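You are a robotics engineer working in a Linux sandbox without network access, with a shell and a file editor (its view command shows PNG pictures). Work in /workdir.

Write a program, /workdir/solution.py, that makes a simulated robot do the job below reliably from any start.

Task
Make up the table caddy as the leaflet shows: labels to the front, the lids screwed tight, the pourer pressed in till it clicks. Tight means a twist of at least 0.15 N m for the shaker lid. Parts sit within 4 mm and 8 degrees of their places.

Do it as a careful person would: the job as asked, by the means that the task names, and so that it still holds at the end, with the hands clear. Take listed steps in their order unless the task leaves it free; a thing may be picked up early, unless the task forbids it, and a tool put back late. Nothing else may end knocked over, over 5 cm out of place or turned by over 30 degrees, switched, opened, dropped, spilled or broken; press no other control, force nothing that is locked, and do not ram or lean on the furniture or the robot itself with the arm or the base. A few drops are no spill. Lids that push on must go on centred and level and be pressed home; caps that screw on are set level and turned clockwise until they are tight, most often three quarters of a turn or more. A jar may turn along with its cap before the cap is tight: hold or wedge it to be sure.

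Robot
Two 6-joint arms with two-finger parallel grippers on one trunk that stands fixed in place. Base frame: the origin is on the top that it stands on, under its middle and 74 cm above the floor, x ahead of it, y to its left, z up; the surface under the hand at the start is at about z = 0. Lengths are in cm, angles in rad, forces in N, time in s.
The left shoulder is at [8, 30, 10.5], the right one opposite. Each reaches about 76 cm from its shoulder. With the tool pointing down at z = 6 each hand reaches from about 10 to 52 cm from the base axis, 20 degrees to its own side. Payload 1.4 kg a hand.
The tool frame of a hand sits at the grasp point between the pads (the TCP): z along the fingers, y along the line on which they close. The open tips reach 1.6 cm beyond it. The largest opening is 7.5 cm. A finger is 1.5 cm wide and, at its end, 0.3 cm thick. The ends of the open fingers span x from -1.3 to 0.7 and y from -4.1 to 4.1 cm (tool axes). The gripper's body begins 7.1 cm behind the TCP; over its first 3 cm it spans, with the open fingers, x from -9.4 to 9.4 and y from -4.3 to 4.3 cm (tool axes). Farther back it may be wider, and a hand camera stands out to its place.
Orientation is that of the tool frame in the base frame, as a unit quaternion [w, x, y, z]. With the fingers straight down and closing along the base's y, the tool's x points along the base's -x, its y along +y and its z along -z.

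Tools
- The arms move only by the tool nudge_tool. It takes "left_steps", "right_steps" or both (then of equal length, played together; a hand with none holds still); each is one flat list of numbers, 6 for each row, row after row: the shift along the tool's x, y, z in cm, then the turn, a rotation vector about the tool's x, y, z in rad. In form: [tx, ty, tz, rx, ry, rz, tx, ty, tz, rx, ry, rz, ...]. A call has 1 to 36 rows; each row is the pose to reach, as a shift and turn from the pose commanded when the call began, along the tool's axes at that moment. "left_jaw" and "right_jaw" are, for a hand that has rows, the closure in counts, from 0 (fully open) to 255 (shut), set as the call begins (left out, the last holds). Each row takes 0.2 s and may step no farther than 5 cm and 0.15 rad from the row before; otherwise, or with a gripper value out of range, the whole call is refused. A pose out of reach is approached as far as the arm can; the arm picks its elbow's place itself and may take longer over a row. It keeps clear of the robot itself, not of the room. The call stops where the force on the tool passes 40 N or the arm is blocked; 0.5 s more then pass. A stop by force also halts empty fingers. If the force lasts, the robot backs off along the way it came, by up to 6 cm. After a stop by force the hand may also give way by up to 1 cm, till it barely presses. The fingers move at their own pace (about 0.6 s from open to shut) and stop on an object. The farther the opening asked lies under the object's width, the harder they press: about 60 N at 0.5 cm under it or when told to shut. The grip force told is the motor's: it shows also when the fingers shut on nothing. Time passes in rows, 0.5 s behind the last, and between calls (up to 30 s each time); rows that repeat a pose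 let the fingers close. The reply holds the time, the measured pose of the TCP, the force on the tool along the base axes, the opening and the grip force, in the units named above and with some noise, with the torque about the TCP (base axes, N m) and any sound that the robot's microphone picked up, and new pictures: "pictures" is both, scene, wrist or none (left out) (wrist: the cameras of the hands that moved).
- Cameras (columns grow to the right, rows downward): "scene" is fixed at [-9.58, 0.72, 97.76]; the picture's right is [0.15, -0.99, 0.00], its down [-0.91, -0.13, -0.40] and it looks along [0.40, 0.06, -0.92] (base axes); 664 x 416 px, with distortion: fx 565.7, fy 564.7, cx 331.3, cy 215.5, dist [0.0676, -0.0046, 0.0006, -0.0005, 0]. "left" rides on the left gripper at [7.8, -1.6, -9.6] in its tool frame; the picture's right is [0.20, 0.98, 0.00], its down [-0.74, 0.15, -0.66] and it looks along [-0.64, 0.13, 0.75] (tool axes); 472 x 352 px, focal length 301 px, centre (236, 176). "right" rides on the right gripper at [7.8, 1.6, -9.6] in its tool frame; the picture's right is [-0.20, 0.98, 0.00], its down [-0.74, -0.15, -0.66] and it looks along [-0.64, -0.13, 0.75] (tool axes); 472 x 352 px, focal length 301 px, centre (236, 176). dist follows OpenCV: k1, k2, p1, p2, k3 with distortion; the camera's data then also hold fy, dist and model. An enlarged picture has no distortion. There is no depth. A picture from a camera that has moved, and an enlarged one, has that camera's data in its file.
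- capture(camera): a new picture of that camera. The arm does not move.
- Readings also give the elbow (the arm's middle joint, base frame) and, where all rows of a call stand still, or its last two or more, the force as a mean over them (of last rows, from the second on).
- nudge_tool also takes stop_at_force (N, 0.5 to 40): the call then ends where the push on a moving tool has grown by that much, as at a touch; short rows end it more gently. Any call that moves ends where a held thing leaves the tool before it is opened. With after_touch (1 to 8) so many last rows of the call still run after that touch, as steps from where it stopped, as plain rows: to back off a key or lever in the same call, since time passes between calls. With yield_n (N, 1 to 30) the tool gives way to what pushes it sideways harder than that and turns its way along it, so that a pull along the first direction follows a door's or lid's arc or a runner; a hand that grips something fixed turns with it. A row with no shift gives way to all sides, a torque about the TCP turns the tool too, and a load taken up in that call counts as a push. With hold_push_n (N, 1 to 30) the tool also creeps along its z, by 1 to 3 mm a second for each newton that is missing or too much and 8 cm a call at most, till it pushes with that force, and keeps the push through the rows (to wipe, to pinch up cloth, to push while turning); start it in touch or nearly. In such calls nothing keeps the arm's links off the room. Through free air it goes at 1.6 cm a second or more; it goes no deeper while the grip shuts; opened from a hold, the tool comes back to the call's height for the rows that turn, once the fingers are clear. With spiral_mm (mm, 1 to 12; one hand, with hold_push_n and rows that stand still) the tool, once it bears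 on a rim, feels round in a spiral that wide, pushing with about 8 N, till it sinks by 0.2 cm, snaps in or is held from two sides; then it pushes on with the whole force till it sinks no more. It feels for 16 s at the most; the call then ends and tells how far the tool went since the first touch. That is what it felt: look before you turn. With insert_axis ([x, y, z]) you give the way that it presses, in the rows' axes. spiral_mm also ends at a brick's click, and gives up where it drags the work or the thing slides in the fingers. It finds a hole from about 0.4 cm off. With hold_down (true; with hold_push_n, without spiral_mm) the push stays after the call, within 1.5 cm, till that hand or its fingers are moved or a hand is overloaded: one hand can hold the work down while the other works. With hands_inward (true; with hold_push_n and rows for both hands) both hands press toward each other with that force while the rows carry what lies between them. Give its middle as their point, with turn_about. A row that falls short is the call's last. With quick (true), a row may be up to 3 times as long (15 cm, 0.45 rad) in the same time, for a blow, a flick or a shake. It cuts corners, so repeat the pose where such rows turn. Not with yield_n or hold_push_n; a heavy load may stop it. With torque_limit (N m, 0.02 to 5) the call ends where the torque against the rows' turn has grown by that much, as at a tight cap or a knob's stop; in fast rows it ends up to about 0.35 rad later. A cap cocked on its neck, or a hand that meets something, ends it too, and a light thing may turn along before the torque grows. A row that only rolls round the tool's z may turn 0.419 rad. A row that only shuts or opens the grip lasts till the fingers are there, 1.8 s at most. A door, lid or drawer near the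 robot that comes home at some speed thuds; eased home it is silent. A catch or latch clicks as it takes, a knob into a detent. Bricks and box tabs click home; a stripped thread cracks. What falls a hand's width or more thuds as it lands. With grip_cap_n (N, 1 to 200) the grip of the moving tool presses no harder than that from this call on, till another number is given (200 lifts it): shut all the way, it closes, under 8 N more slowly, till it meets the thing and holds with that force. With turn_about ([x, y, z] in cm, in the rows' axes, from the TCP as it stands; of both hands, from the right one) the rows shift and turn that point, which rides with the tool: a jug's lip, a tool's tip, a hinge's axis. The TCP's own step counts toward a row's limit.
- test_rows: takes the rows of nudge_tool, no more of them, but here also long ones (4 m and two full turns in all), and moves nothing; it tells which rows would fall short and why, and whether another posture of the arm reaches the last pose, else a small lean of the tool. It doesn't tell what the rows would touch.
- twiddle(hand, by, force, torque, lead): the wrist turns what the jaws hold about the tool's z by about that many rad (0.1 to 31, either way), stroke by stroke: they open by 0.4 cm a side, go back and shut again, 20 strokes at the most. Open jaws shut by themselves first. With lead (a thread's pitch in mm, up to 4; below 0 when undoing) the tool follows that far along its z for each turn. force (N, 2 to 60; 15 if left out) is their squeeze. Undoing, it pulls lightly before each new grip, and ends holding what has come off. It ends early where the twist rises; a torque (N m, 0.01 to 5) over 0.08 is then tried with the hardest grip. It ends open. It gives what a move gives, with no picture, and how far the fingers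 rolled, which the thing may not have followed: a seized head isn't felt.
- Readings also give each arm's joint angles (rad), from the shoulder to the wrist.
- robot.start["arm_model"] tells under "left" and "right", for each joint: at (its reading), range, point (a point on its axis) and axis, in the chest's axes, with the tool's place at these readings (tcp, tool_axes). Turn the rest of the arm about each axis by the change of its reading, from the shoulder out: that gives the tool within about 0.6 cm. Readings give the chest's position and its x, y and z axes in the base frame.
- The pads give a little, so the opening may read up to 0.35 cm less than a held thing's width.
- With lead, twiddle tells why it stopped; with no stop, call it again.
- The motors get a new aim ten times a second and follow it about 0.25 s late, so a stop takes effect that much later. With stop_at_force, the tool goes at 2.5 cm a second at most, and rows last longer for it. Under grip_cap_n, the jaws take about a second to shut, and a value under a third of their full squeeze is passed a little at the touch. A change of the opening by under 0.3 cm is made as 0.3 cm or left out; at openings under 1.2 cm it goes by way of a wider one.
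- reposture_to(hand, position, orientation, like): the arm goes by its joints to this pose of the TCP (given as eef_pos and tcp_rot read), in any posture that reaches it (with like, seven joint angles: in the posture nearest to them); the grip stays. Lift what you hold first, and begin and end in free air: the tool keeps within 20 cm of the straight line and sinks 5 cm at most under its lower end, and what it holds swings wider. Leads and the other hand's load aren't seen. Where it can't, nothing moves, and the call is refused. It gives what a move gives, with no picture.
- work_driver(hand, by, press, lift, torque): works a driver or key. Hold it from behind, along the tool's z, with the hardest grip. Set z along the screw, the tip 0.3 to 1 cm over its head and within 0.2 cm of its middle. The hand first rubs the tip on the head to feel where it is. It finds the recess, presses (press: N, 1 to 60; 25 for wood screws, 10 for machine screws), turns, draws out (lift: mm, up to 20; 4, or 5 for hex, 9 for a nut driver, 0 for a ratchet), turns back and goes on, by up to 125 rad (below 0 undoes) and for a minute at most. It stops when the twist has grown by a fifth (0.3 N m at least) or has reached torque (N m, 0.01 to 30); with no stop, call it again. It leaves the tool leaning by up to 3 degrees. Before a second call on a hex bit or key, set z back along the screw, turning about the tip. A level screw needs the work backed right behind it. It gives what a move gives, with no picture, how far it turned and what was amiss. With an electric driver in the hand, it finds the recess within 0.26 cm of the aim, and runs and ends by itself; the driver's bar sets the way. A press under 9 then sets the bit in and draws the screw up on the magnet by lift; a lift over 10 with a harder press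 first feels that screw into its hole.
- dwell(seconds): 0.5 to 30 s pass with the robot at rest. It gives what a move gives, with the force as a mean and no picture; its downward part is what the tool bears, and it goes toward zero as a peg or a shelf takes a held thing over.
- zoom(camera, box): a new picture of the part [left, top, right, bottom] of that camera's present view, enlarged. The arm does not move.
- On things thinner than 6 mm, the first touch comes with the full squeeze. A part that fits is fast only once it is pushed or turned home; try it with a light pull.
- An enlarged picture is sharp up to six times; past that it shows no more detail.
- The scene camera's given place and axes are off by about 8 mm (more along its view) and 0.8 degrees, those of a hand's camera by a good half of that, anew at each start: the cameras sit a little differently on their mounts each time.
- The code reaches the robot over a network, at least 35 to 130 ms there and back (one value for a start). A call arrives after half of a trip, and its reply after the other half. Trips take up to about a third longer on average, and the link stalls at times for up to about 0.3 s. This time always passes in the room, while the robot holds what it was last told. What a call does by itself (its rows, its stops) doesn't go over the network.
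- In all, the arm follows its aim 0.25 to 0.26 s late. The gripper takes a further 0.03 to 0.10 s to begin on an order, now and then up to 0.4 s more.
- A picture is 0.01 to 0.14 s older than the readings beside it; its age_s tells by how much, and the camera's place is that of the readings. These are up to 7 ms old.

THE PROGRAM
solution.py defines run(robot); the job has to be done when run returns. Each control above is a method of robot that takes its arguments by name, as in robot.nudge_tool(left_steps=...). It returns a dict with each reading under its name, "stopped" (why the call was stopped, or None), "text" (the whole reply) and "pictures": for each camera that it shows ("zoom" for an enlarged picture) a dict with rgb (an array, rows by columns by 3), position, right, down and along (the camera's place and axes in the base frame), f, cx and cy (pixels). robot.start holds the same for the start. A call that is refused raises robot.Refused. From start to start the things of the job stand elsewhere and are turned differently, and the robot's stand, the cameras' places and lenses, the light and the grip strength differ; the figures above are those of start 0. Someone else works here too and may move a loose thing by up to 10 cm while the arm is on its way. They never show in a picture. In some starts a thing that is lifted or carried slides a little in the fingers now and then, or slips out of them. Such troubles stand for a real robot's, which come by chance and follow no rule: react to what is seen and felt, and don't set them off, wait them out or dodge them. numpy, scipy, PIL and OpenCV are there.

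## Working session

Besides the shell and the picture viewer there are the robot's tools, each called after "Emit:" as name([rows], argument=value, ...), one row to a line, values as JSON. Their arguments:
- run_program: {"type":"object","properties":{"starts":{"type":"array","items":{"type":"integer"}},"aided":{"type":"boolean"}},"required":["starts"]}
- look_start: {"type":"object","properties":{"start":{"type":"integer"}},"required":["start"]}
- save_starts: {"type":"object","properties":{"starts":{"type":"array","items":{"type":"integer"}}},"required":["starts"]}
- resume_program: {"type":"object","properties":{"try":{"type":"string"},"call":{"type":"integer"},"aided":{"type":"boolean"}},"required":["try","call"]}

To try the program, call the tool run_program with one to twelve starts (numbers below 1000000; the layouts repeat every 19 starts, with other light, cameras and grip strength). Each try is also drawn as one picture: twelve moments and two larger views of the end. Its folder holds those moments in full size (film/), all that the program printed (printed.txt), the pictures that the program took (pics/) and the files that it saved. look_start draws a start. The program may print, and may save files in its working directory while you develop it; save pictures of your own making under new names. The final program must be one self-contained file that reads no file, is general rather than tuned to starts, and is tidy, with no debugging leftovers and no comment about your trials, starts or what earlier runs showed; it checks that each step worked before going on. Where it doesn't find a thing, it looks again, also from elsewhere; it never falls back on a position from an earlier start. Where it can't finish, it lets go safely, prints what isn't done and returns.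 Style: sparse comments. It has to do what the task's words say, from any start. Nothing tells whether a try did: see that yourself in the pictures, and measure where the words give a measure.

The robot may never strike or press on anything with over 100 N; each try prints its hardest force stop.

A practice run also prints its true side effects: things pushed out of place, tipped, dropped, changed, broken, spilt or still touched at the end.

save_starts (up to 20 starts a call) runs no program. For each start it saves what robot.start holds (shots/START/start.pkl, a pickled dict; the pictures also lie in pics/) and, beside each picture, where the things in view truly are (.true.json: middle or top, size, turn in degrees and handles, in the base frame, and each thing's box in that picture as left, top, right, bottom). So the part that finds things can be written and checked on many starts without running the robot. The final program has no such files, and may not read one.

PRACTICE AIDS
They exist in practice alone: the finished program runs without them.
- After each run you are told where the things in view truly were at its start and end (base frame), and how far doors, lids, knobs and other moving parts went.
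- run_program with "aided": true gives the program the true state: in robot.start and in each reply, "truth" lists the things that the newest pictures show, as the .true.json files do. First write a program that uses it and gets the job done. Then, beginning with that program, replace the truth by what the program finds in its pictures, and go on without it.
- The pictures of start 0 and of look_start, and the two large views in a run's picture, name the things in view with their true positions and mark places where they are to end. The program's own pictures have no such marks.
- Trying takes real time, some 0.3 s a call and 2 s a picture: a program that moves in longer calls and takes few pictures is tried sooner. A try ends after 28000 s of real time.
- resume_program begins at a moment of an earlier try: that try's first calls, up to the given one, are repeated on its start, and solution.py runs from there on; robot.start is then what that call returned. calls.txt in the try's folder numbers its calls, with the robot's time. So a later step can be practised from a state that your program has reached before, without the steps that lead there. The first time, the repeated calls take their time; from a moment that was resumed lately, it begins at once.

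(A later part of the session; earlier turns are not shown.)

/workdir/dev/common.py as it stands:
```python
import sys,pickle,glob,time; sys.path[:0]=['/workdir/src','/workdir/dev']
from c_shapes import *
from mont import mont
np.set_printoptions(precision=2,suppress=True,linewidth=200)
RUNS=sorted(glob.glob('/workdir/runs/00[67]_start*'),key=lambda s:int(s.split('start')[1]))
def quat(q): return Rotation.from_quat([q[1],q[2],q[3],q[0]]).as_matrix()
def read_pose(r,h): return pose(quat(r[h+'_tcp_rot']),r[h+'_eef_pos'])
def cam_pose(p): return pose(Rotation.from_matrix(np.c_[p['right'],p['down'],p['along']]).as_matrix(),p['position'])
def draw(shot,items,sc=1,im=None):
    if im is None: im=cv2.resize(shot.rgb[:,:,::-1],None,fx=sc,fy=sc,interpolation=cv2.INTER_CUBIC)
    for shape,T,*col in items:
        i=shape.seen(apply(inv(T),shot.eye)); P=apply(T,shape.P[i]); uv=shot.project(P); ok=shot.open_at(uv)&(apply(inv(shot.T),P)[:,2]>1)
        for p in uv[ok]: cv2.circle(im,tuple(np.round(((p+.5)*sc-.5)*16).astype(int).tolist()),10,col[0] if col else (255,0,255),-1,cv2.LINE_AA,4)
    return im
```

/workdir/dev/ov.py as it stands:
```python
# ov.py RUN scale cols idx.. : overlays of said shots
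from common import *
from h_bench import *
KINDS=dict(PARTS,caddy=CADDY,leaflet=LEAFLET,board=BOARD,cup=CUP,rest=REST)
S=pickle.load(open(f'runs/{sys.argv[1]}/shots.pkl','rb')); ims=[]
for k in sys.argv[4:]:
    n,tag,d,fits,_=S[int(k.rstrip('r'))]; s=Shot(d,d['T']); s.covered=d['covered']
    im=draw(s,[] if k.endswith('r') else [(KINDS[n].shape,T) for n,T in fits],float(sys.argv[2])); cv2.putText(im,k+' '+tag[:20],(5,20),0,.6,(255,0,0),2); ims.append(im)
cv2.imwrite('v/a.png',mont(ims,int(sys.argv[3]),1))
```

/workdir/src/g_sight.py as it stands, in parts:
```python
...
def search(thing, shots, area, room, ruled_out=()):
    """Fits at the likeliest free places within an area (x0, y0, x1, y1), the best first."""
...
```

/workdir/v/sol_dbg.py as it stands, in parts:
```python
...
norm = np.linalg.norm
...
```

View /workdir/v/a.png

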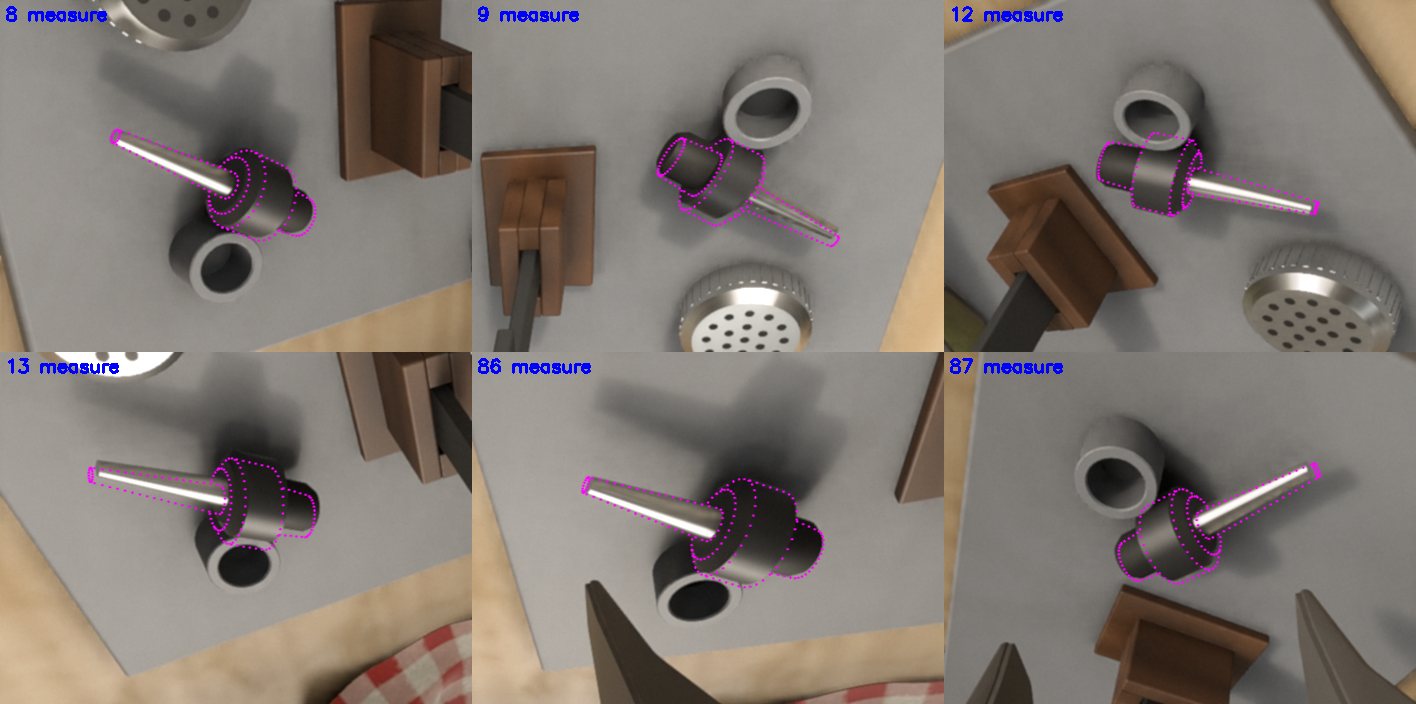

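```bash
cd /workdir && cat > dev/pl.py <<'EOF'
import re,glob,numpy as np,collections
rows=collections.defaultdict(list)
for f in sorted(glob.glob('runs/0[3-5]*_start*/lines.txt')):
    for l in open(f):
        m=re.search(r'measure (pourer|lid|sign) (\d) ([-\d.]+) ([-\d.]+) (\d+) ([-\d.]+) #\d+ (?:BAD )?\w+ d\[([^\]]*)\] t(\d+)/(\d+)',l)
        if m:
            d=np.array(m[7].split(),float)
            ok=np.linalg.norm(d)<1.0 and abs(int(m[8])-int(m[9]))<20
            rows[m[1],min(int(m[2]),3),ok].append((float(m[3]),float(m[4]),float(m[6]),int(m[5]),f[5:-10],np.linalg.norm(d).round(1),m[8],m[9]))
for k in sorted(rows):
    a=np.array([r[:3] for r in rows[k]])
    print(k,len(a),'merit',np.percentile(a[:,0],[0,2,10,50,90,100]).round(2),'sup',np.percentile(a[:,1],[0,2,10,50,90,100]).round(2))
for k in sorted(rows):
    thr=min(0.44+0.08*k[1],0.62)
    if k[2]:
        for r in sorted(rows[k],key=lambda r:r[1])[:6]:
            if r[1]<=thr+0.02: print('true low',k,r)
    else:
        for r in sorted(rows[k],key=lambda r:-r[0])[:6]: print('false high',k,r)
EOF
python dev/pl.py
```

```text
('lid', 1, np.False_) 250 merit [0.12 0.19 0.3  0.47 0.59 0.65] sup [0.14 0.2  0.25 0.48 0.62 0.75]
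('lid', 1, True) 514 merit [0.36 0.42 0.48 0.78 0.85 0.92] sup [0.22 0.28 0.35 0.72 0.79 0.83]
('lid', 2, np.False_) 85 merit [0.31 0.33 0.45 0.55 0.63 0.78] sup [0.27 0.28 0.42 0.51 0.63 0.87]
('lid', 2, True) 380 merit [0.61 0.65 0.71 0.87 0.93 0.97] sup [0.44 0.48 0.56 0.73 0.78 0.83]
('lid', 3, np.False_) 81 merit [0.53 0.54 0.55 0.61 0.65 0.67] sup [0.47 0.48 0.5  0.6  0.64 0.67]
('lid', 3, True) 2 merit [0.72 0.72 0.72 0.72 0.72 0.72] sup [0.68 0.68 0.68 0.68 0.69 0.69]
('pourer', 1, np.False_) 3 merit [0.12 0.13 0.17 0.37 0.52 0.56] sup [0.14 0.15 0.17 0.29 0.43 0.46]
('pourer', 1, True) 120 merit [0.66 0.67 0.74 0.8  0.84 0.89] sup [0.54 0.57 0.65 0.71 0.76 0.81]
('pourer', 2, True) 118 merit [0.74 0.74 0.78 0.85 0.89 0.92] sup [0.59 0.6  0.66 0.72 0.75 0.79]
('sign', 1, np.False_) 93 merit [0.15 0.22 0.24 0.42 0.53 0.72] sup [0.17 0.23 0.27 0.43 0.54 0.76]
('sign', 1, True) 118 merit [0.67 0.72 0.83 0.89 0.94 0.98] sup [0.67 0.73 0.8  0.86 0.9  0.92]
('sign', 2, np.False_) 20 merit [0.4  0.41 0.43 0.52 0.6  0.73] sup [0.36 0.37 0.39 0.45 0.5  0.63]
('sign', 2, True) 118 merit [0.74 0.86 0.9  0.96 1.   1.03] sup [0.71 0.76 0.81 0.86 0.89 0.92]
('sign', 3, np.False_) 8 merit [0.46 0.46 0.47 0.52 0.62 0.72] sup [0.32 0.33 0.37 0.44 0.53 0.58]
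false high ('lid', 1, np.False_) (0.65, 0.75, 0.0, 107, '041_start69', np.float64(7.0), '86', '11')
false high ('lid', 1, np.False_) (0.64, 0.73, 0.0, 107, '041_start69', np.float64(7.9), '85', '11')
false high ('lid', 1, np.False_) (0.62, 0.53, 0.7, 71, '030_start45', np.float64(1.0), '14', '152')
false high ('lid', 1, np.False_) (0.62, 0.56, 0.62, 72, '030_start45', np.float64(0.9), '0', '152')
false high ('lid', 1, np.False_) (0.61, 0.57, 0.54, 70, '030_start43', np.float64(0.7), '4', '58')
false high ('lid', 1, np.False_) (0.61, 0.52, 0.67, 76, '030_start45', np.float64(1.1), '17', '152')
true low ('lid', 1, True) (0.36, 0.22, 0.74, 68, '050_start87', np.float64(0.6), '7', '0')
true low ('lid', 1, True) (0.37, 0.22, 0.76, 73, '050_start87', np.float64(0.2), '0', '0')
true low ('lid', 1, True) (0.4, 0.25, 0.74, 85, '050_start87', np.float64(0.8), '7', '0')
true low ('lid', 1, True) (0.4, 0.26, 0.74, 73, '050_start87', np.float64(0.7), '11', '0')
true low ('lid', 1, True) (0.4, 0.27, 0.74, 68, '050_start87', np.float64(0.6), '7', '0')
true low ('lid', 1, True) (0.41, 0.27, 0.74, 81, '050_start87', np.float64(0.7), '7', '0')
false high ('lid', 2, np.False_) (0.78, 0.87, 0.0, 129, '050_start87', np.float64(24.2), '108', '0')
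false high ('lid', 2, np.False_) (0.66, 0.52, 0.72, 200, '041_start69', np.float64(5.9), '88', '11')
false high ('lid', 2, np.False_) (0.65, 0.56, 0.6, 144, '030_start43', np.float64(0.6), '18', '51')
false high ('lid', 2, np.False_) (0.64, 0.57, 0.58, 99, '030_start43', np.float64(1.3), '7', '51')
false high ('lid', 2, np.False_) (0.63, 0.52, 0.65, 146, '030_start43', np.float64(0.8), '22', '51')
false high ('lid', 2, np.False_) (0.63, 0.52, 0.63, 140, '030_start43', np.float64(1.2), '6', '51')
true low ('lid', 2, True) (0.62, 0.44, 0.88, 146, '050_start87', np.float64(0.2), '0', '0')
true low ('lid', 2, True) (0.61, 0.44, 0.87, 143, '050_start87', np.float64(0.2), '0', '0')
true low ('lid', 2, True) (0.62, 0.45, 0.85, 143, '050_start87', np.float64(0.3), '0', '0')
true low ('lid', 2, True) (0.63, 0.45, 0.85, 144, '050_start87', np.float64(0.3), '0', '0')
true low ('lid', 2, True) (0.65, 0.47, 0.87, 145, '050_start87', np.float64(0.3), '0', '0')
true low ('lid', 2, True) (0.65, 0.48, 0.87, 142, '050_start87', np.float64(0.3), '0', '0')
false high ('lid', 3, np.False_) (0.67, 0.54, 0.68, 187, '030_start43', np.float64(1.2), '7', '51')
false high ('lid', 3, np.False_) (0.67, 0.53, 0.74, 155, '030_start43', np.float64(1.5), '17', '51')
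false high ('lid', 3, np.False_) (0.65, 0.52, 0.65, 204, '030_start43', np.float64(0.8), '20', '51')
false high ('lid', 3, np.False_) (0.65, 0.53, 0.69, 163, '030_start43', np.float64(1.3), '7', '51')
false high ('lid', 3, np.False_) (0.65, 0.62, 0.2, 321, '030_start45', np.float64(0.2), '27', '153')
false high ('lid', 3, np.False_) (0.65, 0.65, 0.08, 481, '037_start63', np.float64(0.1), '20', '162')
false high ('pourer', 1, np.False_) (0.56, 0.46, 0.64, 108, '052_start93', np.float64(2.3), '138', '90')
false high ('pourer', 1, np.False_) (0.37, 0.29, 0.49, 79, '052_start93', np.float64(14.1), '137', '90')
false high ('pourer', 1, np.False_) (0.12, 0.14, 0.0, 128, '052_start93', np.float64(32.5), '71', '90')
true low ('pourer', 1, True) (0.66, 0.54, 0.72, 124, '041_start71', np.float64(0.1), '90', '90')
true low ('pourer', 1, True) (0.66, 0.54, 0.72, 122, '041_start71', np.float64(0.8), '90', '90')
true low ('pourer', 2, True) (0.75, 0.59, 0.79, 245, '052_start93', np.float64(0.1), '90', '90')
true low ('pourer', 2, True) (0.75, 0.6, 0.76, 231, '041_start71', np.float64(0.0), '90', '90')
true low ('pourer', 2, True) (0.75, 0.6, 0.74, 231, '041_start71', np.float64(0.1), '90', '90')
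true low ('pourer', 2, True) (0.75, 0.6, 0.73, 256, '052_start93', np.float64(0.4), '90', '90')
true low ('pourer', 2, True) (0.77, 0.62, 0.76, 234, '032_start53', np.float64(0.1), '90', '90')
false high ('sign', 1, np.False_) (0.72, 0.76, 0.79, 34, '050_start86', np.float64(25.7), '23', '0')
false high ('sign', 1, np.False_) (0.64, 0.56, 0.77, 60, '050_start86', np.float64(31.1), '81', '4')
false high ('sign', 1, np.False_) (0.63, 0.49, 0.8, 101, '050_start86', np.float64(21.9), '97', '0')
false high ('sign', 1, np.False_) (0.62, 0.55, 0.68, 62, '030_start46', np.float64(7.2), '99', '45')
false high ('sign', 1, np.False_) (0.62, 0.54, 0.63, 84, '031_start44', np.float64(84.6), '102', '3')
false high ('sign', 1, np.False_) (0.61, 0.5, 0.84, 59, '031_start44', np.float64(88.6), '89', '3')
false high ('sign', 2, np.False_) (0.73, 0.63, 0.67, 117, '050_start86', np.float64(26.6), '32', '0')
false high ('sign', 2, np.False_) (0.61, 0.44, 0.83, 170, '050_start86', np.float64(32.1), '90', '4')
false high ('sign', 2, np.False_) (0.6, 0.47, 0.66, 183, '030_start44', np.float64(56.3), '8', '3')
false high ('sign', 2, np.False_) (0.6, 0.48, 0.83, 64, '030_start46', np.float64(45.9), '79', '45')
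false high ('sign', 2, np.False_) (0.57, 0.49, 0.45, 197, '050_start86', np.float64(1.5), '0', '0')
false high ('sign', 2, np.False_) (0.56, 0.52, 0.44, 93, '030_start46', np.float64(8.1), '97', '45')
false high ('sign', 3, np.False_) (0.72, 0.58, 0.7, 270, '030_start44', np.float64(56.0), '10', '3')
false high ('sign', 3, np.False_) (0.58, 0.42, 0.76, 180, '030_start46', np.float64(39.4), '84', '45')
false high ('sign', 3, np.False_) (0.55, 0.46, 0.45, 295, '030_start46', np.float64(7.7), '87', '45')
false high ('sign', 3, np.False_) (0.52, 0.51, 0.15, 253, '030_start46', np.float64(15.0), '85', '45')
false high ('sign', 3, np.False_) (0.51, 0.46, 0.32, 193, '030_start46', np.float64(8.1), '98', '45')
false high ('sign', 3, np.False_) (0.49, 0.39, 0.47, 309, '030_start46', np.float64(3.0), '0', '45')
```

```bash
cd /workdir && grep -n "sign\|setback\|snap\| < " runs/050_start86/lines.txt | cut -c1-190 | head -70; cat runs/050_start86/printed.txt | tail
```

```text
10:63    seek sign 0.68 0.59 340 0.45 [ 33. -23.   1.] 0.62 0.50 103 0.72 [  4. -32.  11.] 0.62 0.53 67 0.74 [ -1. -23.  12.]
11:65    measure sign 1 0.61 0.59 98 0.40 #2 BAD sign d[-0.3   1.86 -0.02] t0/0 y12
12:67    measure sign 2 0.57 0.49 197 0.45 #3 BAD sign d[-0.4   1.44 -0.02] t0/0 y11
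13:70    measure sign 1 0.63 0.49 101 0.80 #4 BAD sign d[-21.72  -0.26   2.92] t97/0 y-30
14:72    measure sign 1 0.50 0.37 105 0.68 #5 BAD sign d[-23.85   4.17  -0.82] t0/0 y-25
15:83    seek sign 0.67 0.74 67 0.72 [18. 22. 11.] 0.65 0.50 101 0.85 [ 10. -23.   0.] 0.64 0.69 71 0.77 [15. 26.  8.]
16:86    measure sign 1 0.15 0.17 100 0.01 #6 BAD sign d[-14.07  35.02  -1.53] t20/0 y3
17:89    measure sign 1 0.72 0.76 34 0.79 #7 BAD sign d[-25.54   2.35  -2.15] t23/0 y-6
18:91    measure sign 2 0.73 0.63 117 0.67 #8 BAD sign d[-26.42   2.4   -2.43] t32/0 y-6
21:snap wake call 114 MB 310
28:121   grasp:1890 < fetch:2104 < pocket:2137 < persist:2334
29:snap trouble122 call 121 MB 310
60:snap 1 call 184 MB 338
83:223   poise:1974 < feed:1993 < pocket:2139 < persist:2334
84:snap trouble224 call 223 MB 338
116:292   travel:984 < poise:1963 < feed:1993 < pocket:2139 < persist:2334
117:snap trouble293 call 292 MB 338
139:340    measure sign 1 0.64 0.56 60 0.77 #63 BAD sign d[-30.41   3.15  -5.75] t81/4 y43
140:342    measure sign 2 0.61 0.44 170 0.83 #64 BAD sign d[-30.98   1.92  -8.16] t90/4 y10
142:353    seek sign 0.60 0.60 104 0.80 [ -4. -21.  14.] 0.47 0.31 375 0.67 [ 10. -26.   0.]
143:356    measure sign 1 0.52 0.38 96 0.78 #65 BAD sign d[-25.21   4.61  -0.82] t0/6 y32
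144:367    seek sign 0.79 0.66 155 0.73 [ 34. -26.   1.] 0.79 0.67 155 0.71 [ 34. -26.   1.] 0.78 0.66 155 0.71 [ 34. -26.   1.]
145:369    measure sign 1 0.86 0.78 105 0.71 #66 sign d[ 0.03  0.04 -0.09] t6/6 y0
146:371    measure sign 2 0.89 0.76 205 0.71 #67 sign d[-0.01 -0.17 -0.13] t6/6 y0
147:373    measure sign 1 0.86 0.78 105 0.72 #68 sign d[-0.01  0.06 -0.1 ] t6/6 y0
148:375    measure sign 2 0.89 0.77 205 0.71 #69 sign d[-0.02 -0.17 -0.15] t6/6 y0
173:snap 2 call 420 MB 338
211:snap 3 call 492 MB 338
248:snap 4 call 569 MB 338
285:snap 5 call 645 MB 338
319:snap 6 call 719 MB 338
343:snap 7 call 759 MB 338
364:793   ! heard: snap
369:snap 8 call 800 MB 338
370:802    measure sign 1 0.87 0.78 91 0.78 #139 sign d[ 0.3   0.02 -0.02] t0/4 y-0
371:804    measure sign 2 0.90 0.78 191 0.72 #140 BAD sign d[ 0.46 -0.06 -0.02] t0/4 y0
372:804  leg BAD sign d[ 0.46 -0.06 -0.02] t0/4 y0 right tilt -30 w5.6 cost 5.4 final
373:807    pregrasp 0.88 0.71 71 [-0.17 -0.31 -0.29] #141 BAD sign d[ 0.32 -0.31 -0.32] t1/4 y0
375:814    hold 0.75 0.42 56 [ 0.03 -0.13 -0.22  0.26  0.    0.66] #142 BAD sign d[ 0.29 -0.24 -0.19] t1/5 y-1
376:816    hold 0.71 0.30 56 [-0.   -0.02  0.01  0.14 -0.    0.39] #143 BAD sign d[ 0.33 -0.26 -0.27] t0/4 y-1
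380:818    side 3.7 0.82 70 [-0.44 -0.01 -0.05] F [-0.3, -1.8, -1.4] Mz 0.0 op 5.5 #146 BAD sign d[ 0.31 -0.27 -0.33] t4/4 y-1
403:854    side -0.3 0.90 43 [-0.03  0.02  0.04] F [-0.6, -0.8, -0.3] Mz 0.0 op 5.5 #148 BAD sign d[ 0.25 -0.21 -0.32] t0/1 y-0
404:860    gauge 0.91 #149 sign d[ 0.23  0.01 -0.23] t1/0 y-0
405:863    gauge 0.97 #150 sign d[ 0.21 -0.04 -0.25] t1/0 y-0
407:863  posted sign d[ 0.21 -0.04 -0.25] t1/0 y-0 [-0.08 -0.06 -0.16] lean -0.1
408:snap 9 call 863 MB 338
setback: the cheese is no longer where it was
setback: the chilli could not be brought over its place
setback: the left arm was stopped on its way: stopped in row 15 (left hand): the held thing left the tool; the commanded pose is now the measured one
the caddy is made up
calls 866 cpu 342 MB 338
```

```bash
cd /workdir && sed -n 1,30p runs/050_start86/lines.txt | cut -c1-190; sed -n 84,150p runs/050_start86/lines.txt | cut -c1-190; python dev/ov.py 050_start86 1 3 2 3 4 7 8 66
```

```text
59    seek oil 0.68 0.56 780 0.56 [ 39. -33.   1.] 0.53 0.42 758 0.46 [ 39. -32.   2.] 0.52 0.39 683 0.54 [ 40. -36.   2.]
61    measure oil 1 0.64 0.56 168 0.52 #0 oil d[ 0.31 -0.14  0.  ] t0/0 y1
63    measure oil 2 0.71 0.61 336 0.51 #1 oil d[ 0.2  -0.23  0.  ] t0/0 y1
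63    seek oregano 0.85 0.65 759 0.87 [ 46. -24.   1.]
63    seek chilli 0.84 0.62 430 0.95 [44. 43.  2.]
63    seek cheese 0.81 0.62 520 0.82 [38. 25.  1.]
63    seek lid 0.91 0.73 265 0.88 [31. 31.  1.]
63    seek lid 0.90 0.73 340 0.79 [29. 24.  1.]
63    seek lid 0.90 0.75 317 0.71 [ 26. -19.   0.] 0.39 0.35 407 0.21 [ 28. -30.   1.]
63    seek sign 0.68 0.59 340 0.45 [ 33. -23.   1.] 0.62 0.50 103 0.72 [  4. -32.  11.] 0.62 0.53 67 0.74 [ -1. -23.  12.]
65    measure sign 1 0.61 0.59 98 0.40 #2 BAD sign d[-0.3   1.86 -0.02] t0/0 y12
67    measure sign 2 0.57 0.49 197 0.45 #3 BAD sign d[-0.4   1.44 -0.02] t0/0 y11
70    measure sign 1 0.63 0.49 101 0.80 #4 BAD sign d[-21.72  -0.26   2.92] t97/0 y-30
72    measure sign 1 0.50 0.37 105 0.68 #5 BAD sign d[-23.85   4.17  -0.82] t0/0 y-25
83    seek sign 0.67 0.74 67 0.72 [18. 22. 11.] 0.65 0.50 101 0.85 [ 10. -23.   0.] 0.64 0.69 71 0.77 [15. 26.  8.]
86    measure sign 1 0.15 0.17 100 0.01 #6 BAD sign d[-14.07  35.02  -1.53] t20/0 y3
89    measure sign 1 0.72 0.76 34 0.79 #7 BAD sign d[-25.54   2.35  -2.15] t23/0 y-6
91    measure sign 2 0.73 0.63 117 0.67 #8 BAD sign d[-26.42   2.4   -2.43] t32/0 y-6
91    seek pourer 0.93 0.77 609 0.72 [ 27. -30.   1.]
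92  lag [ 0.   -0.04 -0.04 -0.06  0.05  0.01] 3.2972338827785173 0.15517102789247664
snap wake call 114 MB 310
116    measure cheese 1 0.81 0.64 156 0.89 #9 cheese d[ 0.08 -0.1   0.  ] t0/0 y-0
116    marks [ nan  nan  nan 0.21]
118    measure cheese 2 0.79 0.63 313 0.79 #10 cheese d[ 0.08 -0.02  0.  ] t0/0 y-0
118    marks [ nan 0.84 0.13 0.21]
118  leg cheese d[ 0.08 -0.02  0.  ] t0/0 y-0 faced left tilt 0 w4.6 cost 1.9 final
121    pregrasp 0.10 0.00 149 [0.14 0.08 0.01] #11 BAD cheese d[-4.96 -3.24  0.01] t0/0 y4 faced
121   grasp:1890 < fetch:2104 < pocket:2137 < persist:2334
snap trouble122 call 121 MB 310
127   caddy at 0.84 474 [ 0.04  0.04 -0.33] #12 caddy d[ 0.23 -0.06 -0.53] t1/0 y0
snap trouble224 call 223 MB 338
225    hold 0.72 0.85 81 [-0.24 -0.05  0.2  -2.05 -1.26 -1.17] #38 chilli d[ 0.09 -0.04 -0.08] t1/1 y1 faced
225  put back 0 [43.82 42.6   2.36] -0.002960166740826792
230    lower F [0.3, 0.5, -1.2] Mz -0.02 op 4.65 err [0.09 0.08 0.11] 0.4
231    lower F [0.1, -1.0, -0.6] Mz 0.02 op 4.65 err [-0.06 -0.01  0.07] 0.5
232    lower F [0.0, -0.3, -0.9] Mz 0.02 op 4.65 err [0.02 0.04 0.  ] 0.2
233    lower F [-0.3, -0.6, -1.9] Mz 0.02 op 4.65 err [-0.06 -0.05 -0.16] 0.4
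234    lower F [0.6, 0.2, -0.5] Mz -0.05 op 4.65 err [-0.02 -0.02 -0.03] 0.2
235    lower F [-0.7, 0.9, -0.9] Mz 0.04 op 4.65 err [-0.06 -0.03  0.1 ] 0.3
236    lower F [0.3, -0.6, -0.4] Mz 0.02 op 4.65 err [-0.01  0.02 -0.07] 0.2
237    lower F [-0.4, -1.0, -1.1] Mz 0.02 op 4.65 err [-0.05 -0.03  0.04] 0.2
238    lower F [0.4, 0.2, -0.4] Mz -0.04 op 4.65 err [0.1  0.1  0.03] 0.1
239    lower F [-0.1, -0.3, 1.2] Mz 0.02 op 4.65 err [0.16 0.03 0.38] 0.5
240    lower F [-1.9, -0.1, 4.7] Mz 0.0 op 4.65 err [ 0.17 -0.03  0.76] 1.1
248   caddy at 0.83 448 [ 0.18  0.06 -0.18] #39 caddy d[ 0.37 -0.03 -0.38] t1/0 y0
250    measure chilli 1 0.78 0.62 155 0.88 #40 BAD chilli d[-0.37  0.2  -0.02] t90/90 y0 faced
252    measure chilli 2 0.82 0.63 287 0.88 #41 chilli d[-0.27  0.14 -0.02] t90/90 y0 faced
252  leg chilli d[-0.27  0.14 -0.02] t90/90 y0 faced left tilt 45 w4.6 cost 11.6 [24.    6.91  0.  ]
255    pregrasp 0.80 0.75 142 [-0.03 -0.03 -0.4 ] #42 BAD chilli d[-0.33  0.09 -0.39] t90/90 y0 faced
264    shut F [0.4, -0.2, -0.1] Mz 0.0 op 4.55 err [ 0.05 -0.03  0.1 ] 0.2
266    hold 0.78 0.79 70 [ 0.26  0.02 -0.01  0.17  0.27  0.24] #43 BAD chilli d[-0.25  0.23 -0.35] t89/90 y0 faced
269    hold 0.76 0.87 69 [ 0.01 -0.01 -0.02  0.07  0.27 -0.01] #44 BAD chilli d[ 0.14 -0.25  0.32] t0/1 y0 faced
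269    poise F [1.3, 0.2, -1.5] Mz 0.0 op 4.55 err [ 0.03  0.11 -0.18] 0.4
271    lower F [-1.1, 1.4, 1.6] Mz -0.02 op 4.55 err [ 0.03 -0.05  0.16] 0.3
272    lower F [-0.9, 1.0, 1.9] Mz -0.01 op 4.55 err [-0.04 -0.25  0.53] 1.5
277    measure chilli 1 0.79 0.67 142 0.77 #45 chilli d[ 0.21 -0.12  0.  ] t0/0 y-0 faced
280    measure chilli 2 0.85 0.68 298 0.81 #46 chilli d[0.12 0.01 0.  ] t0/0 y-0 faced
280  leg chilli d[0.12 0.01 0.  ] t0/0 y-0 faced left tilt -30 w4.6 cost 2.0 final
284    pregrasp 0.74 0.68 144 [-0.05 -0.21  0.11] #47 chilli d[ 0.12 -0.18  0.11] t1/0 y-1 faced
289    shut F [-0.5, 0.6, 0.8] Mz 0.05 op 4.55 err [-0.   -0.05 -0.06] 0.1
291    hold 0.68 0.78 96 [ 0.23  0.03 -0.23  0.23  0.05  0.03] #48 chilli d[ 0.32 -0.1   0.19] t1/1 y0 faced
292   ! stopped in row 15 (left hand): the held thing left the tool; the commanded pose is now the measured one
292   travel:984 < poise:1963 < feed:1993 < pocket:2139 < persist:2334
snap trouble293 call 292 MB 338
304    seek chilli 0.77 0.61 568 0.71 [29.  7.  0.]
307   caddy at 0.83 432 [ 0.05 -0.05 -0.19] #49 caddy d[ 0.23 -0.14 -0.39] t1/0 y0
310    measure oil 1 0.72 0.60 164 0.69 #50 oil d[0.03 0.04 0.  ] t0/0 y1
310    marks [0.24  nan  nan  nan]
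312    measure oil 2 0.78 0.63 330 0.70 #51 oil d[ 0.01 -0.14  0.  ] t0/0 y1
312    marks [0.23 0.28 0.21  nan]
314    measure oil 3 0.78 0.65 495 0.58 #52 oil d[ 0.02 -0.15  0.  ] t0/0 y1
314    marks [0.39 0.28 0.21 0.93]
316    measure oregano 1 0.85 0.70 133 0.89 #53 BAD oregano d[ 0.02 -0.25 -0.8 ] t0/0 y0
316    marks [ nan 0.28  nan  nan]
318    measure oregano 2 0.87 0.68 280 0.91 #54 oregano d[ 0.02 -0.22  0.  ] t0/0 y0
318    marks [0.87 0.28  nan  nan]
321    measure chilli 1 0.79 0.66 149 0.77 #55 chilli d[ 0.11 -0.1   0.  ] t0/0 y0
321    marks [ nan  nan  nan 0.91]
324    measure chilli 2 0.85 0.67 306 0.85 #56 chilli d[0.06 0.04 0.  ] t0/0 y1 faced
327    measure lid 1 0.82 0.77 73 0.74 #57 lid d[-0.15 -0.09  0.  ] t0/0 y0
329    measure lid 2 0.89 0.75 147 0.85 #58 lid d[-0.12 -0.12  0.  ] t0/0 y0
331    measure lid 1 0.82 0.73 87 0.79 #59 lid d[ 0.01 -0.22  0.  ] t0/0 y0
333    measure lid 2 0.89 0.73 159 0.87 #60 lid d[-0.03 -0.16  0.  ] t0/0 y0
336    measure lid 1 0.83 0.76 73 0.80 #61 lid d[ 0.08 -0.09  0.  ] t0/0 y0
338    measure lid 2 0.91 0.76 149 0.89 #62 lid d[0.03 0.02 0.  ] t0/0 y0
340    measure sign 1 0.64 0.56 60 0.77 #63 BAD sign d[-30.41   3.15  -5.75] t81/4 y43
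342    measure sign 2 0.61 0.44 170 0.83 #64 BAD sign d[-30.98   1.92  -8.16] t90/4 y10
351  lag [ 0.01 -0.05 -0.03  0.    0.05  0.02] 2.173221640228738 0.0889610934105194
353    seek sign 0.60 0.60 104 0.80 [ -4. -21.  14.] 0.47 0.31 375 0.67 [ 10. -26.   0.]
356    measure sign 1 0.52 0.38 96 0.78 #65 BAD sign d[-25.21   4.61  -0.82] t0/6 y32
367    seek sign 0.79 0.66 155 0.73 [ 34. -26.   1.] 0.79 0.67 155 0.71 [ 34. -26.   1.] 0.78 0.66 155 0.71 [ 34. -26.   1.]
369    measure sign 1 0.86 0.78 105 0.71 #66 sign d[ 0.03  0.04 -0.09] t6/6 y0
371    measure sign 2 0.89 0.76 205 0.71 #67 sign d[-0.01 -0.17 -0.13] t6/6 y0
373    measure sign 1 0.86 0.78 105 0.72 #68 sign d[-0.01  0.06 -0.1 ] t6/6 y0
375    measure sign 2 0.89 0.77 205 0.71 #69 sign d[-0.02 -0.17 -0.15] t6/6 y0
377    measure pourer 1 0.88 0.81 124 0.62 #70 pourer d[ 0.   -0.29  0.  ] t0/0 y0
379    measure pourer 2 0.91 0.78 251 0.69 #71 pourer d[ 0.02 -0.11  0.  ] t0/0 y0
```

View /workdir/v/a.png

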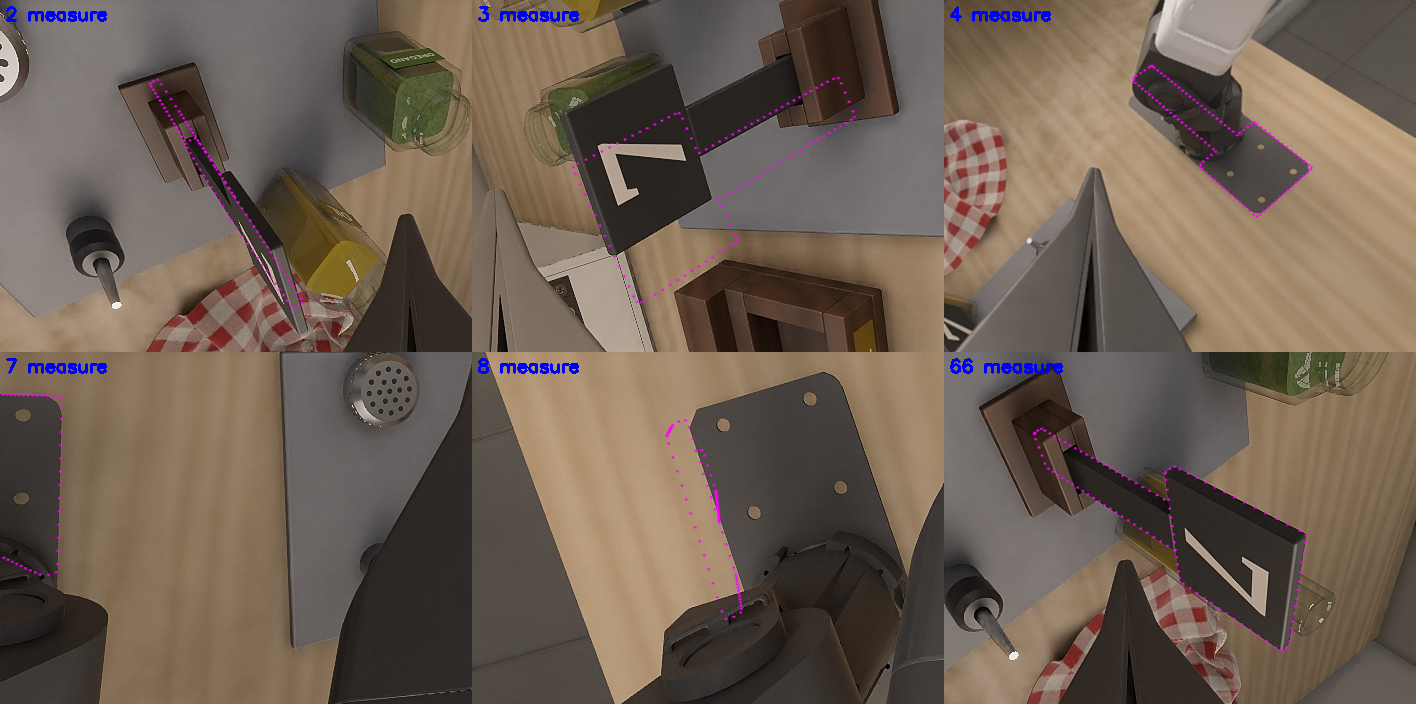

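```bash
cd /workdir && cat src/g_sight.py
```

```text
from f_calib import *  # BUILD


# ---------------------------------------------------------------- finding things

LIKELY = 0.6


def ramp(x, zero, one):
    return np.clip((x - zero) / (one - zero), 0, 1)


def raw_tones(shot):
    """Greenness (which warm or cool light leaves alone), warmth and brightness, as logarithms."""
    L = np.log(shot.smooth + 4)
    return np.dstack([L @ np.float32([-0.6, 1, -0.4]), L[..., 0] - L[..., 2], L.mean(2)])


def usual_tone(shots):
    return np.median(np.concatenate([raw_tones(shot)[shot.covered == 0][::7] for shot in shots]), 0)


def pixels_per_cm(shot):
    return shot.f * max(-shot.T[2, 2], 0.5) / max(shot.eye[2] - 2, 8)


def cue(shot, name):
    """How much each pixel looks like the named thing, from 0 to 1."""
    if name not in shot.cues:
        green, warm, light = np.moveaxis(raw_tones(shot) - shot.arm.tint, 2, 0)
        bright = light - np.median(light[shot.covered == 0][::7])
        neutral = ramp(np.abs(green), 0.06, 0.035)
        plain = neutral * ramp(warm, 0.1, -0.08)
        if name == "cheese":
            like = ramp(green, 0.03, 0.06) * ramp(green, 0.22, 0.17) * ramp(light, -1, -0.4)
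            like *= ramp(warm - green, -0.05, 0.03) * ramp(warm, 0.85, 0.65)
        elif name == "chilli":
            like = ramp(green, -0.09, -0.17)
        elif name == "oregano":
            mirroring = ramp(warm - green, 0.32, 0.22) * ramp(light, -0.35, -0.6)
            like = ramp(green, 0.04, 0.1) * np.maximum(ramp(warm - green, 0.06, -0.02), mirroring)
        elif name == "oil":
            like = ramp(green, 0.05, 0.15) * ramp(warm - 2 * green, 0, 0.15) * ramp(light, 0.1, -0.25)
        elif name in ("lid", "holes"):
            n = 2 * int(0.22 * pixels_per_cm(shot)) + 3
            dark = [cv2.morphologyEx(bright, cv2.MORPH_BLACKHAT, np.uint8(line))
                    for line in (np.ones((1, n)), np.ones((n, 1)), np.eye(n), np.eye(n)[::-1])]
            marks = ramp(np.min(dark, 0), 0.025, 0.12) * neutral
            if name == "lid":
                marks = np.maximum(marks, ramp(np.median(dark, 0), 0.05, 0.2) * plain)
            like = ramp(cv2.GaussianBlur(marks, (0, 0), 0.3 * pixels_per_cm(shot)), 0.04, 0.2)
        elif name == "hollow":
            like = plain * (1 - cue(shot, "holes")) * (0.9 - 0.7 * cv2.blur(plain, (int(8 * pixels_per_cm(shot)),) * 2))
        elif name == "bright":
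            like = ramp(bright, -0.3, 0.5)
        else:
            like = plain * ramp(bright, -0.2, -0.55)
        shot.cues[name] = like.astype(np.float16)
    return shot.cues[name]


def votes(name, shots, points, size):
    """How much the shots agree that a blob of the named look lies at each point."""
    total, count = np.zeros(len(points)), np.zeros(len(points))
    for shot in shots:
        open_, sigma = (shot.covered == 0).astype(np.float32), 0.5 * size * pixels_per_cm(shot)
        Q = apply(inv(shot.T), points)
        uv = shot.pixels(Q)
        inside = shot.open_at(uv) & (Q[:, 2] > 3)
        total += inside * shot.at(cv2.GaussianBlur(cue(shot, name) * open_, (0, 0), sigma), uv)
        count += inside * shot.at(cv2.GaussianBlur(open_, (0, 0), sigma), uv)
    return total / (count + 0.7)


def colour_scores(name, kind, poses, shot):
    """For many poses at once: how much of the thing's coloured part shows its colour, and how much is in view."""
    M = inv(shot.T) @ poses
    Q, normals = apply(M, kind.skin[:, :3]), kind.skin[:, 3:] @ np.swapaxes(M[:, :3, :3], 1, 2)
    uv = shot.pixels(Q)
    area = np.maximum(-(unit(Q) * normals).sum(-1), 0) * shot.open_at(uv) * (Q[..., 2] > 3)
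    below, above = ("hollow", "holes") if kind is LID else (name, name)
    like = np.where(kind.skin[:, 5] < 0, shot.at(cue(shot, below), uv), shot.at(cue(shot, above), uv))
    return (area * like).sum(1), area.sum(1)


def appraise(name, kind, poses, shots):
    """Evidence for each of many like poses, from colour and from rough edges."""
    edges = np.sum([edge_scores(kind.shape, poses, shot, max(1, round(0.2 * pixels_per_cm(shot))), 80)
                    for shot in shots], 0)
    colour = np.sum([colour_scores(name, kind, poses, shot) for shot in shots], 0)
    return 2 * edges[0] / (edges[1] + 20) + (0.3 if kind is LID else 1) * colour[0] / (colour[1] + 2)


def in_view(shots, p):
    return [shot for shot in shots if apply(inv(shot.T), p)[2] > 3 and shot.open_at(shot.project(p))]


def spread(thing, T, frame, *sigmas):
    """Information that holds a thing at T, given how far it may shift and turn along the axes of a frame."""
    A = adjoint(inv(frame) @ T)
    return A.T @ stiffness(*sigmas) @ A + np.diag([0] * 5 + [1e5 * thing.kind.round])


def on_table(thing, T, slide, lift, tilt, turn):
    return spread(thing, T, shift(apply(T, thing.kind.heart)), slide, slide, lift, tilt, tilt, turn)


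def coloured(thing, fit, shots):
    views = fit.views or [fit.T] * len(shots)
    scores = [colour_scores(thing.name, thing.kind, T[None], shot) for T, shot in zip(views, shots)]
    score, amount = np.sum(scores, 0)[:, 0]
    fit.colour = score / (amount + 1)
    return fit


def merit(fit):
    return fit.score / (fit.amount + 15) + 0.25 * fit.colour - 0.12 * fit.afloat


def sure(fit):
    return merit(fit) > 0.76 and fit.support > 0.58 and fit.amount > 200


def plausible(thing, fit, looks):
    """Whether so many close looks bear a fit out: glass by its contents' colour, other things by their edges."""
    if thing.name in PRINT:
        return fit.colour > min(0.12 * looks, 0.3) and merit(fit) > min(0.36 + 0.08 * looks, LIKELY)
    return fit.support > min(0.44 + 0.08 * looks, 0.62)


def track(thing, T, shot, prior):
    """The best fit near T to one close picture. It is tried from several sides, as glass shows each edge twice."""
    outline, scale = thing.kind.shape, shot.scale(apply(T, thing.kind.middle))
    draws = np.random.default_rng(0).normal(size=(1500, 6)) * np.linspace(0, 1.3, 1500)[:, None] ** 0.5
    poses = T @ twist(draws @ np.linalg.inv(np.linalg.cholesky(prior)))
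    marks = shot.project(apply(poses, outline.P[::len(outline.P) // 4])).reshape(len(poses), -1)
    widths, fits = np.geomspace(max(0.14 * scale, 2), max(0.04 * scale, 1), 4), []
    # In glare, little of a lid shows but its holes.
    dazzled = thing.kind is LID and shot.glare(shot.project(apply(T, outline.P))).mean() > 0.3
    for shape in PIERCED_LIDS if dazzled else [outline]:
        score, amount = edge_scores(shape, poses, shot, max(1, round(0.08 * scale)))
        for start in poses[[0] + distinct(marks, score / (amount + 15), 0.4 * scale, 7)]:
            fit = fit_edges(shape, start, [shot], prior, widths, anchor=T, owner=thing)
            away = untwist(inv(T) @ fit.T)
            fits.append((fit.score / (fit.amount + 15) - 0.004 * away @ prior @ away, shape, fit.T))
    _, shape, best = max(fits, key=lambda found: found[0])
    return fit_edges(shape, best, [shot], prior, widths[[2, 3, 3]], anchor=T, owner=thing)


def fuse(thing, T, shots, floors=()):
    """Joins the fits to several close pictures, each of whose cameras may be a little off."""
    fits = [track(thing, T, shot, on_table(thing, T, 0.4, 0.3, 0.06, 0.1)) for shot in shots]
    doubt = np.linalg.inv(on_table(thing, T, 0.2, 0.2, 0.01, 0.01))
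    weights = [fit.support ** 2 * np.linalg.inv(np.linalg.inv(fit.info + np.eye(6)) + doubt) for fit in fits]
    pull = sum(weight @ untwist(inv(T) @ fit.T) for weight, fit in zip(weights, fits))
    T = T @ twist(np.linalg.solve(sum(weights) + 1e-3 * np.eye(6), pull))
    level = thing.kind.seated(T, floors) if floors else None
    score, amount = np.sum([(fit.score, fit.amount) for fit in fits], 0)
    return coloured(thing, Fit(T if level is None else level, score, amount, views=[fit.T for fit in fits]), shots)


def refit(thing, T, shots, room):
    """Fits a loose thing to all the shots at once, and seats it level if it nearly is."""
    shape, widths = thing.kind.shape, (6, 4, 3, 2, 1.4, 1)
    fit = fit_edges(shape, T, shots, on_table(thing, T, 1, 0.25, 0.1, 0.3), widths, 0.12, owner=thing)
    T = thing.kind.seated(fit.T, room.floors(apply(fit.T, thing.kind.middle)))
    if T is not None:
        seated = fit_edges(shape, T, shots, on_table(thing, T, 1, 0.08, 0.001, 0.3), widths, 0.12, owner=thing)
        fit = seated if seated.support > fit.support - 0.03 else fit
    fit.afloat = thing.fallen and not room.bears(thing, fit.T)
    return coloured(thing, fit, shots)


def examine(thing, spot, shots, room):
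    """The best fits among all the ways in which the thing may rest with its coloured part near a spot."""
    kind, steps, starts, scores = thing.kind, np.arange(-2 - thing.fallen, 3 + thing.fallen) * 0.6, [], []
    for R, lift in thing.rests:
        floors, low = room.floors(spot + R @ (kind.middle - kind.heart)), (kind.corners @ R[2]).min() - lift
        floors = floors[:1] if 0.1 < abs(R[2, 2]) < 0.99 else floors
        perches = spot[2] - kind.heart @ R[2] + low + np.array([-0.6, 0, 0.6])
        offsets = grid(steps, steps, np.r_[floors, perches if perches[1] > POCKET_FLOOR + 1.2 else []] - low)
        poses = pose(R, offsets + (spot - R @ kind.heart) * (1, 1, 0))
        score = appraise(thing.name, kind, poses, shots)
        starts.append(poses[score.argmax()])
        scores.append(score.max())
    starts = np.array(starts)
    picked = set(np.argsort(scores)[-2:]) | set(distinct(starts[:, :3, 2], scores, 0.25, 5))
    return sorted((refit(thing, starts[i], shots, room) for i in picked), key=merit, reverse=True)


def neck_support(thing, fit, shots):
    """How clearly a jar's neck shows where the fit puts it: this tells the two ends of a lying jar apart."""
    fixed = stiffness(0.01, 0.01, 0.01, 0.001, 0.001, 0.001)
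    necks = [fit_edges(thing.kind.neck, T, [shot], fixed, [max(1, 0.04 * shot.scale(T[:3, 3]))], owner=thing)
             for T, shot in zip(fit.views, shots)]
    return (3 + sum(neck.score for neck in necks)) / (10 + sum(neck.amount for neck in necks))


def make_out(thing, shots, room):
    """The best fit to close pictures of a thing that is about where it was thought to be."""
    kind, fits = thing.kind, examine(thing, thing.heart, shots, room)
    starts = [fits[i].T for i in distinct(np.array([f.T[:3, 2] for f in fits]), [merit(f) for f in fits], 0.15, 2)]
    if abs(starts[0][2, 2]) < 0.3:
        heart = apply(starts[0], kind.heart)
        starts.append(shift(heart) @ spin(2, np.pi) @ shift(-heart) @ starts[0])
    fits = [fuse(thing, T, shots, room.floors(apply(T, kind.middle))) for T in starts + [thing.T]]
    return max(fits, key=lambda fit: merit(fit) + (0.4 * neck_support(thing, fit, shots) if thing.name in PRINT else 0))


def search(thing, shots, area, room, ruled_out=()):
    """Fits at the likeliest free places within an area (x0, y0, x1, y1), the best first."""
    kind, fits = thing.kind, []
    heights = np.unique([np.round((kind.heart - kind.corners) @ R[2] + lift + 0.4).max() for R, lift in thing.rests])
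    low = grid(np.arange(area[0], area[2], 0.7), np.arange(area[1], area[3], 0.7), heights)
    high = apply(room["caddy"].T, grid(np.arange(-6, 6, 0.7), np.arange(-17, 17, 0.7), heights[-1] + np.arange(1, 14)))
    within = ((high[:, :2] > area[:2]) & (high[:, :2] < area[2:])).all(1)
    high = high[within & (room.gap(high, thing) < heights[-1] + 1)]
    for points, count in ((low, 4 if thing.name in PRINT else 9), (high, 3)):
        fresh = np.all([norm(points - spot, axis=1) > 3 for spot in ruled_out], 0)
        points = points[fresh & (room.gap(points, thing) > 0.9)]
        if not len(points) or any(map(sure, fits)):
            continue
        vote = votes(thing.name, shots, points, kind.blob) - 0.6 * votes(thing.name, shots, points, 3.5 * kind.blob)
        for i in distinct(points, vote, 3.5, count):
            nearest = sorted(in_view(shots, points[i]), key=lambda shot: -shot.scale(points[i]))
            if vote[i] > max(0.06, 0.4 * vote.max()) and nearest and not any(map(sure, fits)):
                fit = examine(thing, points[i], nearest[:5], room)[0]
                if room.gap(apply(fit.T, kind.heart[None]), thing) > 0.5:
                    fits.append(fit)
    return sorted(fits, key=merit, reverse=True)


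def word_match(thing, T, shot):
    """How well the front of a jar at T shows its word; None if that side is not in good view."""
    width, height, ink = PRINT[thing.name]
    ys, zs = np.arange(1.9, -1.91, -0.05), thing.kind.label + np.arange(1.1, -1.11, -0.05)
    P = apply(T, grid(zs, ys, [-2.33])[:, ::-1])
    uv, way = shot.project(P), shot.eye - P.mean(0)
    plain = shot.open_at(uv[::9]) & shot.clear(P[::9], thing)
    if -unit(way) @ T[:3, 0] < 0.3 or shot.f / norm(way) < 12 or plain.mean() < 0.9:
        return None
    canvas, size = np.zeros((120, 600), np.uint8), (round(20 * width), round(20 * height))
    cv2.putText(canvas, thing.name.upper(), (20, 90), cv2.FONT_HERSHEY_SIMPLEX, 2.5, 255, 9)
    x, y, w, h = cv2.boundingRect(canvas)
    word = cv2.resize(np.float32(canvas[y:y + h, x:x + w]), size, interpolation=cv2.INTER_AREA)
    word = cv2.GaussianBlur(np.pad(word, ((4, 4), (1, 1))), (0, 0), 1.2)
    patch = ink * np.log(shot.sample(shot.smooth, uv.reshape(len(zs), len(ys), 2)).mean(2) + 10)
    patch, word = (cv2.GaussianBlur(a, (0, 0), 0.8) - cv2.GaussianBlur(a, (0, 0), 4) for a in (patch, word))
    return float(cv2.matchTemplate(patch, word, cv2.TM_CCOEFF_NORMED).max())


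def read_sides(thing, views, shots):
    """For each side of a jar, the best match with its word; NaN for a side not yet seen."""
    marks = [[word_match(thing, T @ turn, shot) for T, shot in zip(views, shots)] for turn in thing.kind.symmetries]
    return np.array([max((mark for mark in side if mark is not None), default=np.nan) for side in marks])


def find_large(kind, shots, places, count):
    """Fits of a large thing that stands on the table at one of the places (x, y, turn)."""
    poses = pose(rot(2, places[:, 2]), places * (1, 1, 0))
    score, amount = np.sum([edge_scores(kind.shape, poses, shot, 4, 90) for shot in shots], 0)
    fits = [fit_edges(kind.shape, poses[i], shots, stiffness(2, 2, 0.03, 0.002, 0.002, 0.1), (6, 4, 3, 2, 1.4, 1), 0.1)
            for i in distinct(places, score / (amount + 100), 3.0, count)]
    return sorted(fits, key=lambda fit: -fit.score / (fit.amount + 100))
```

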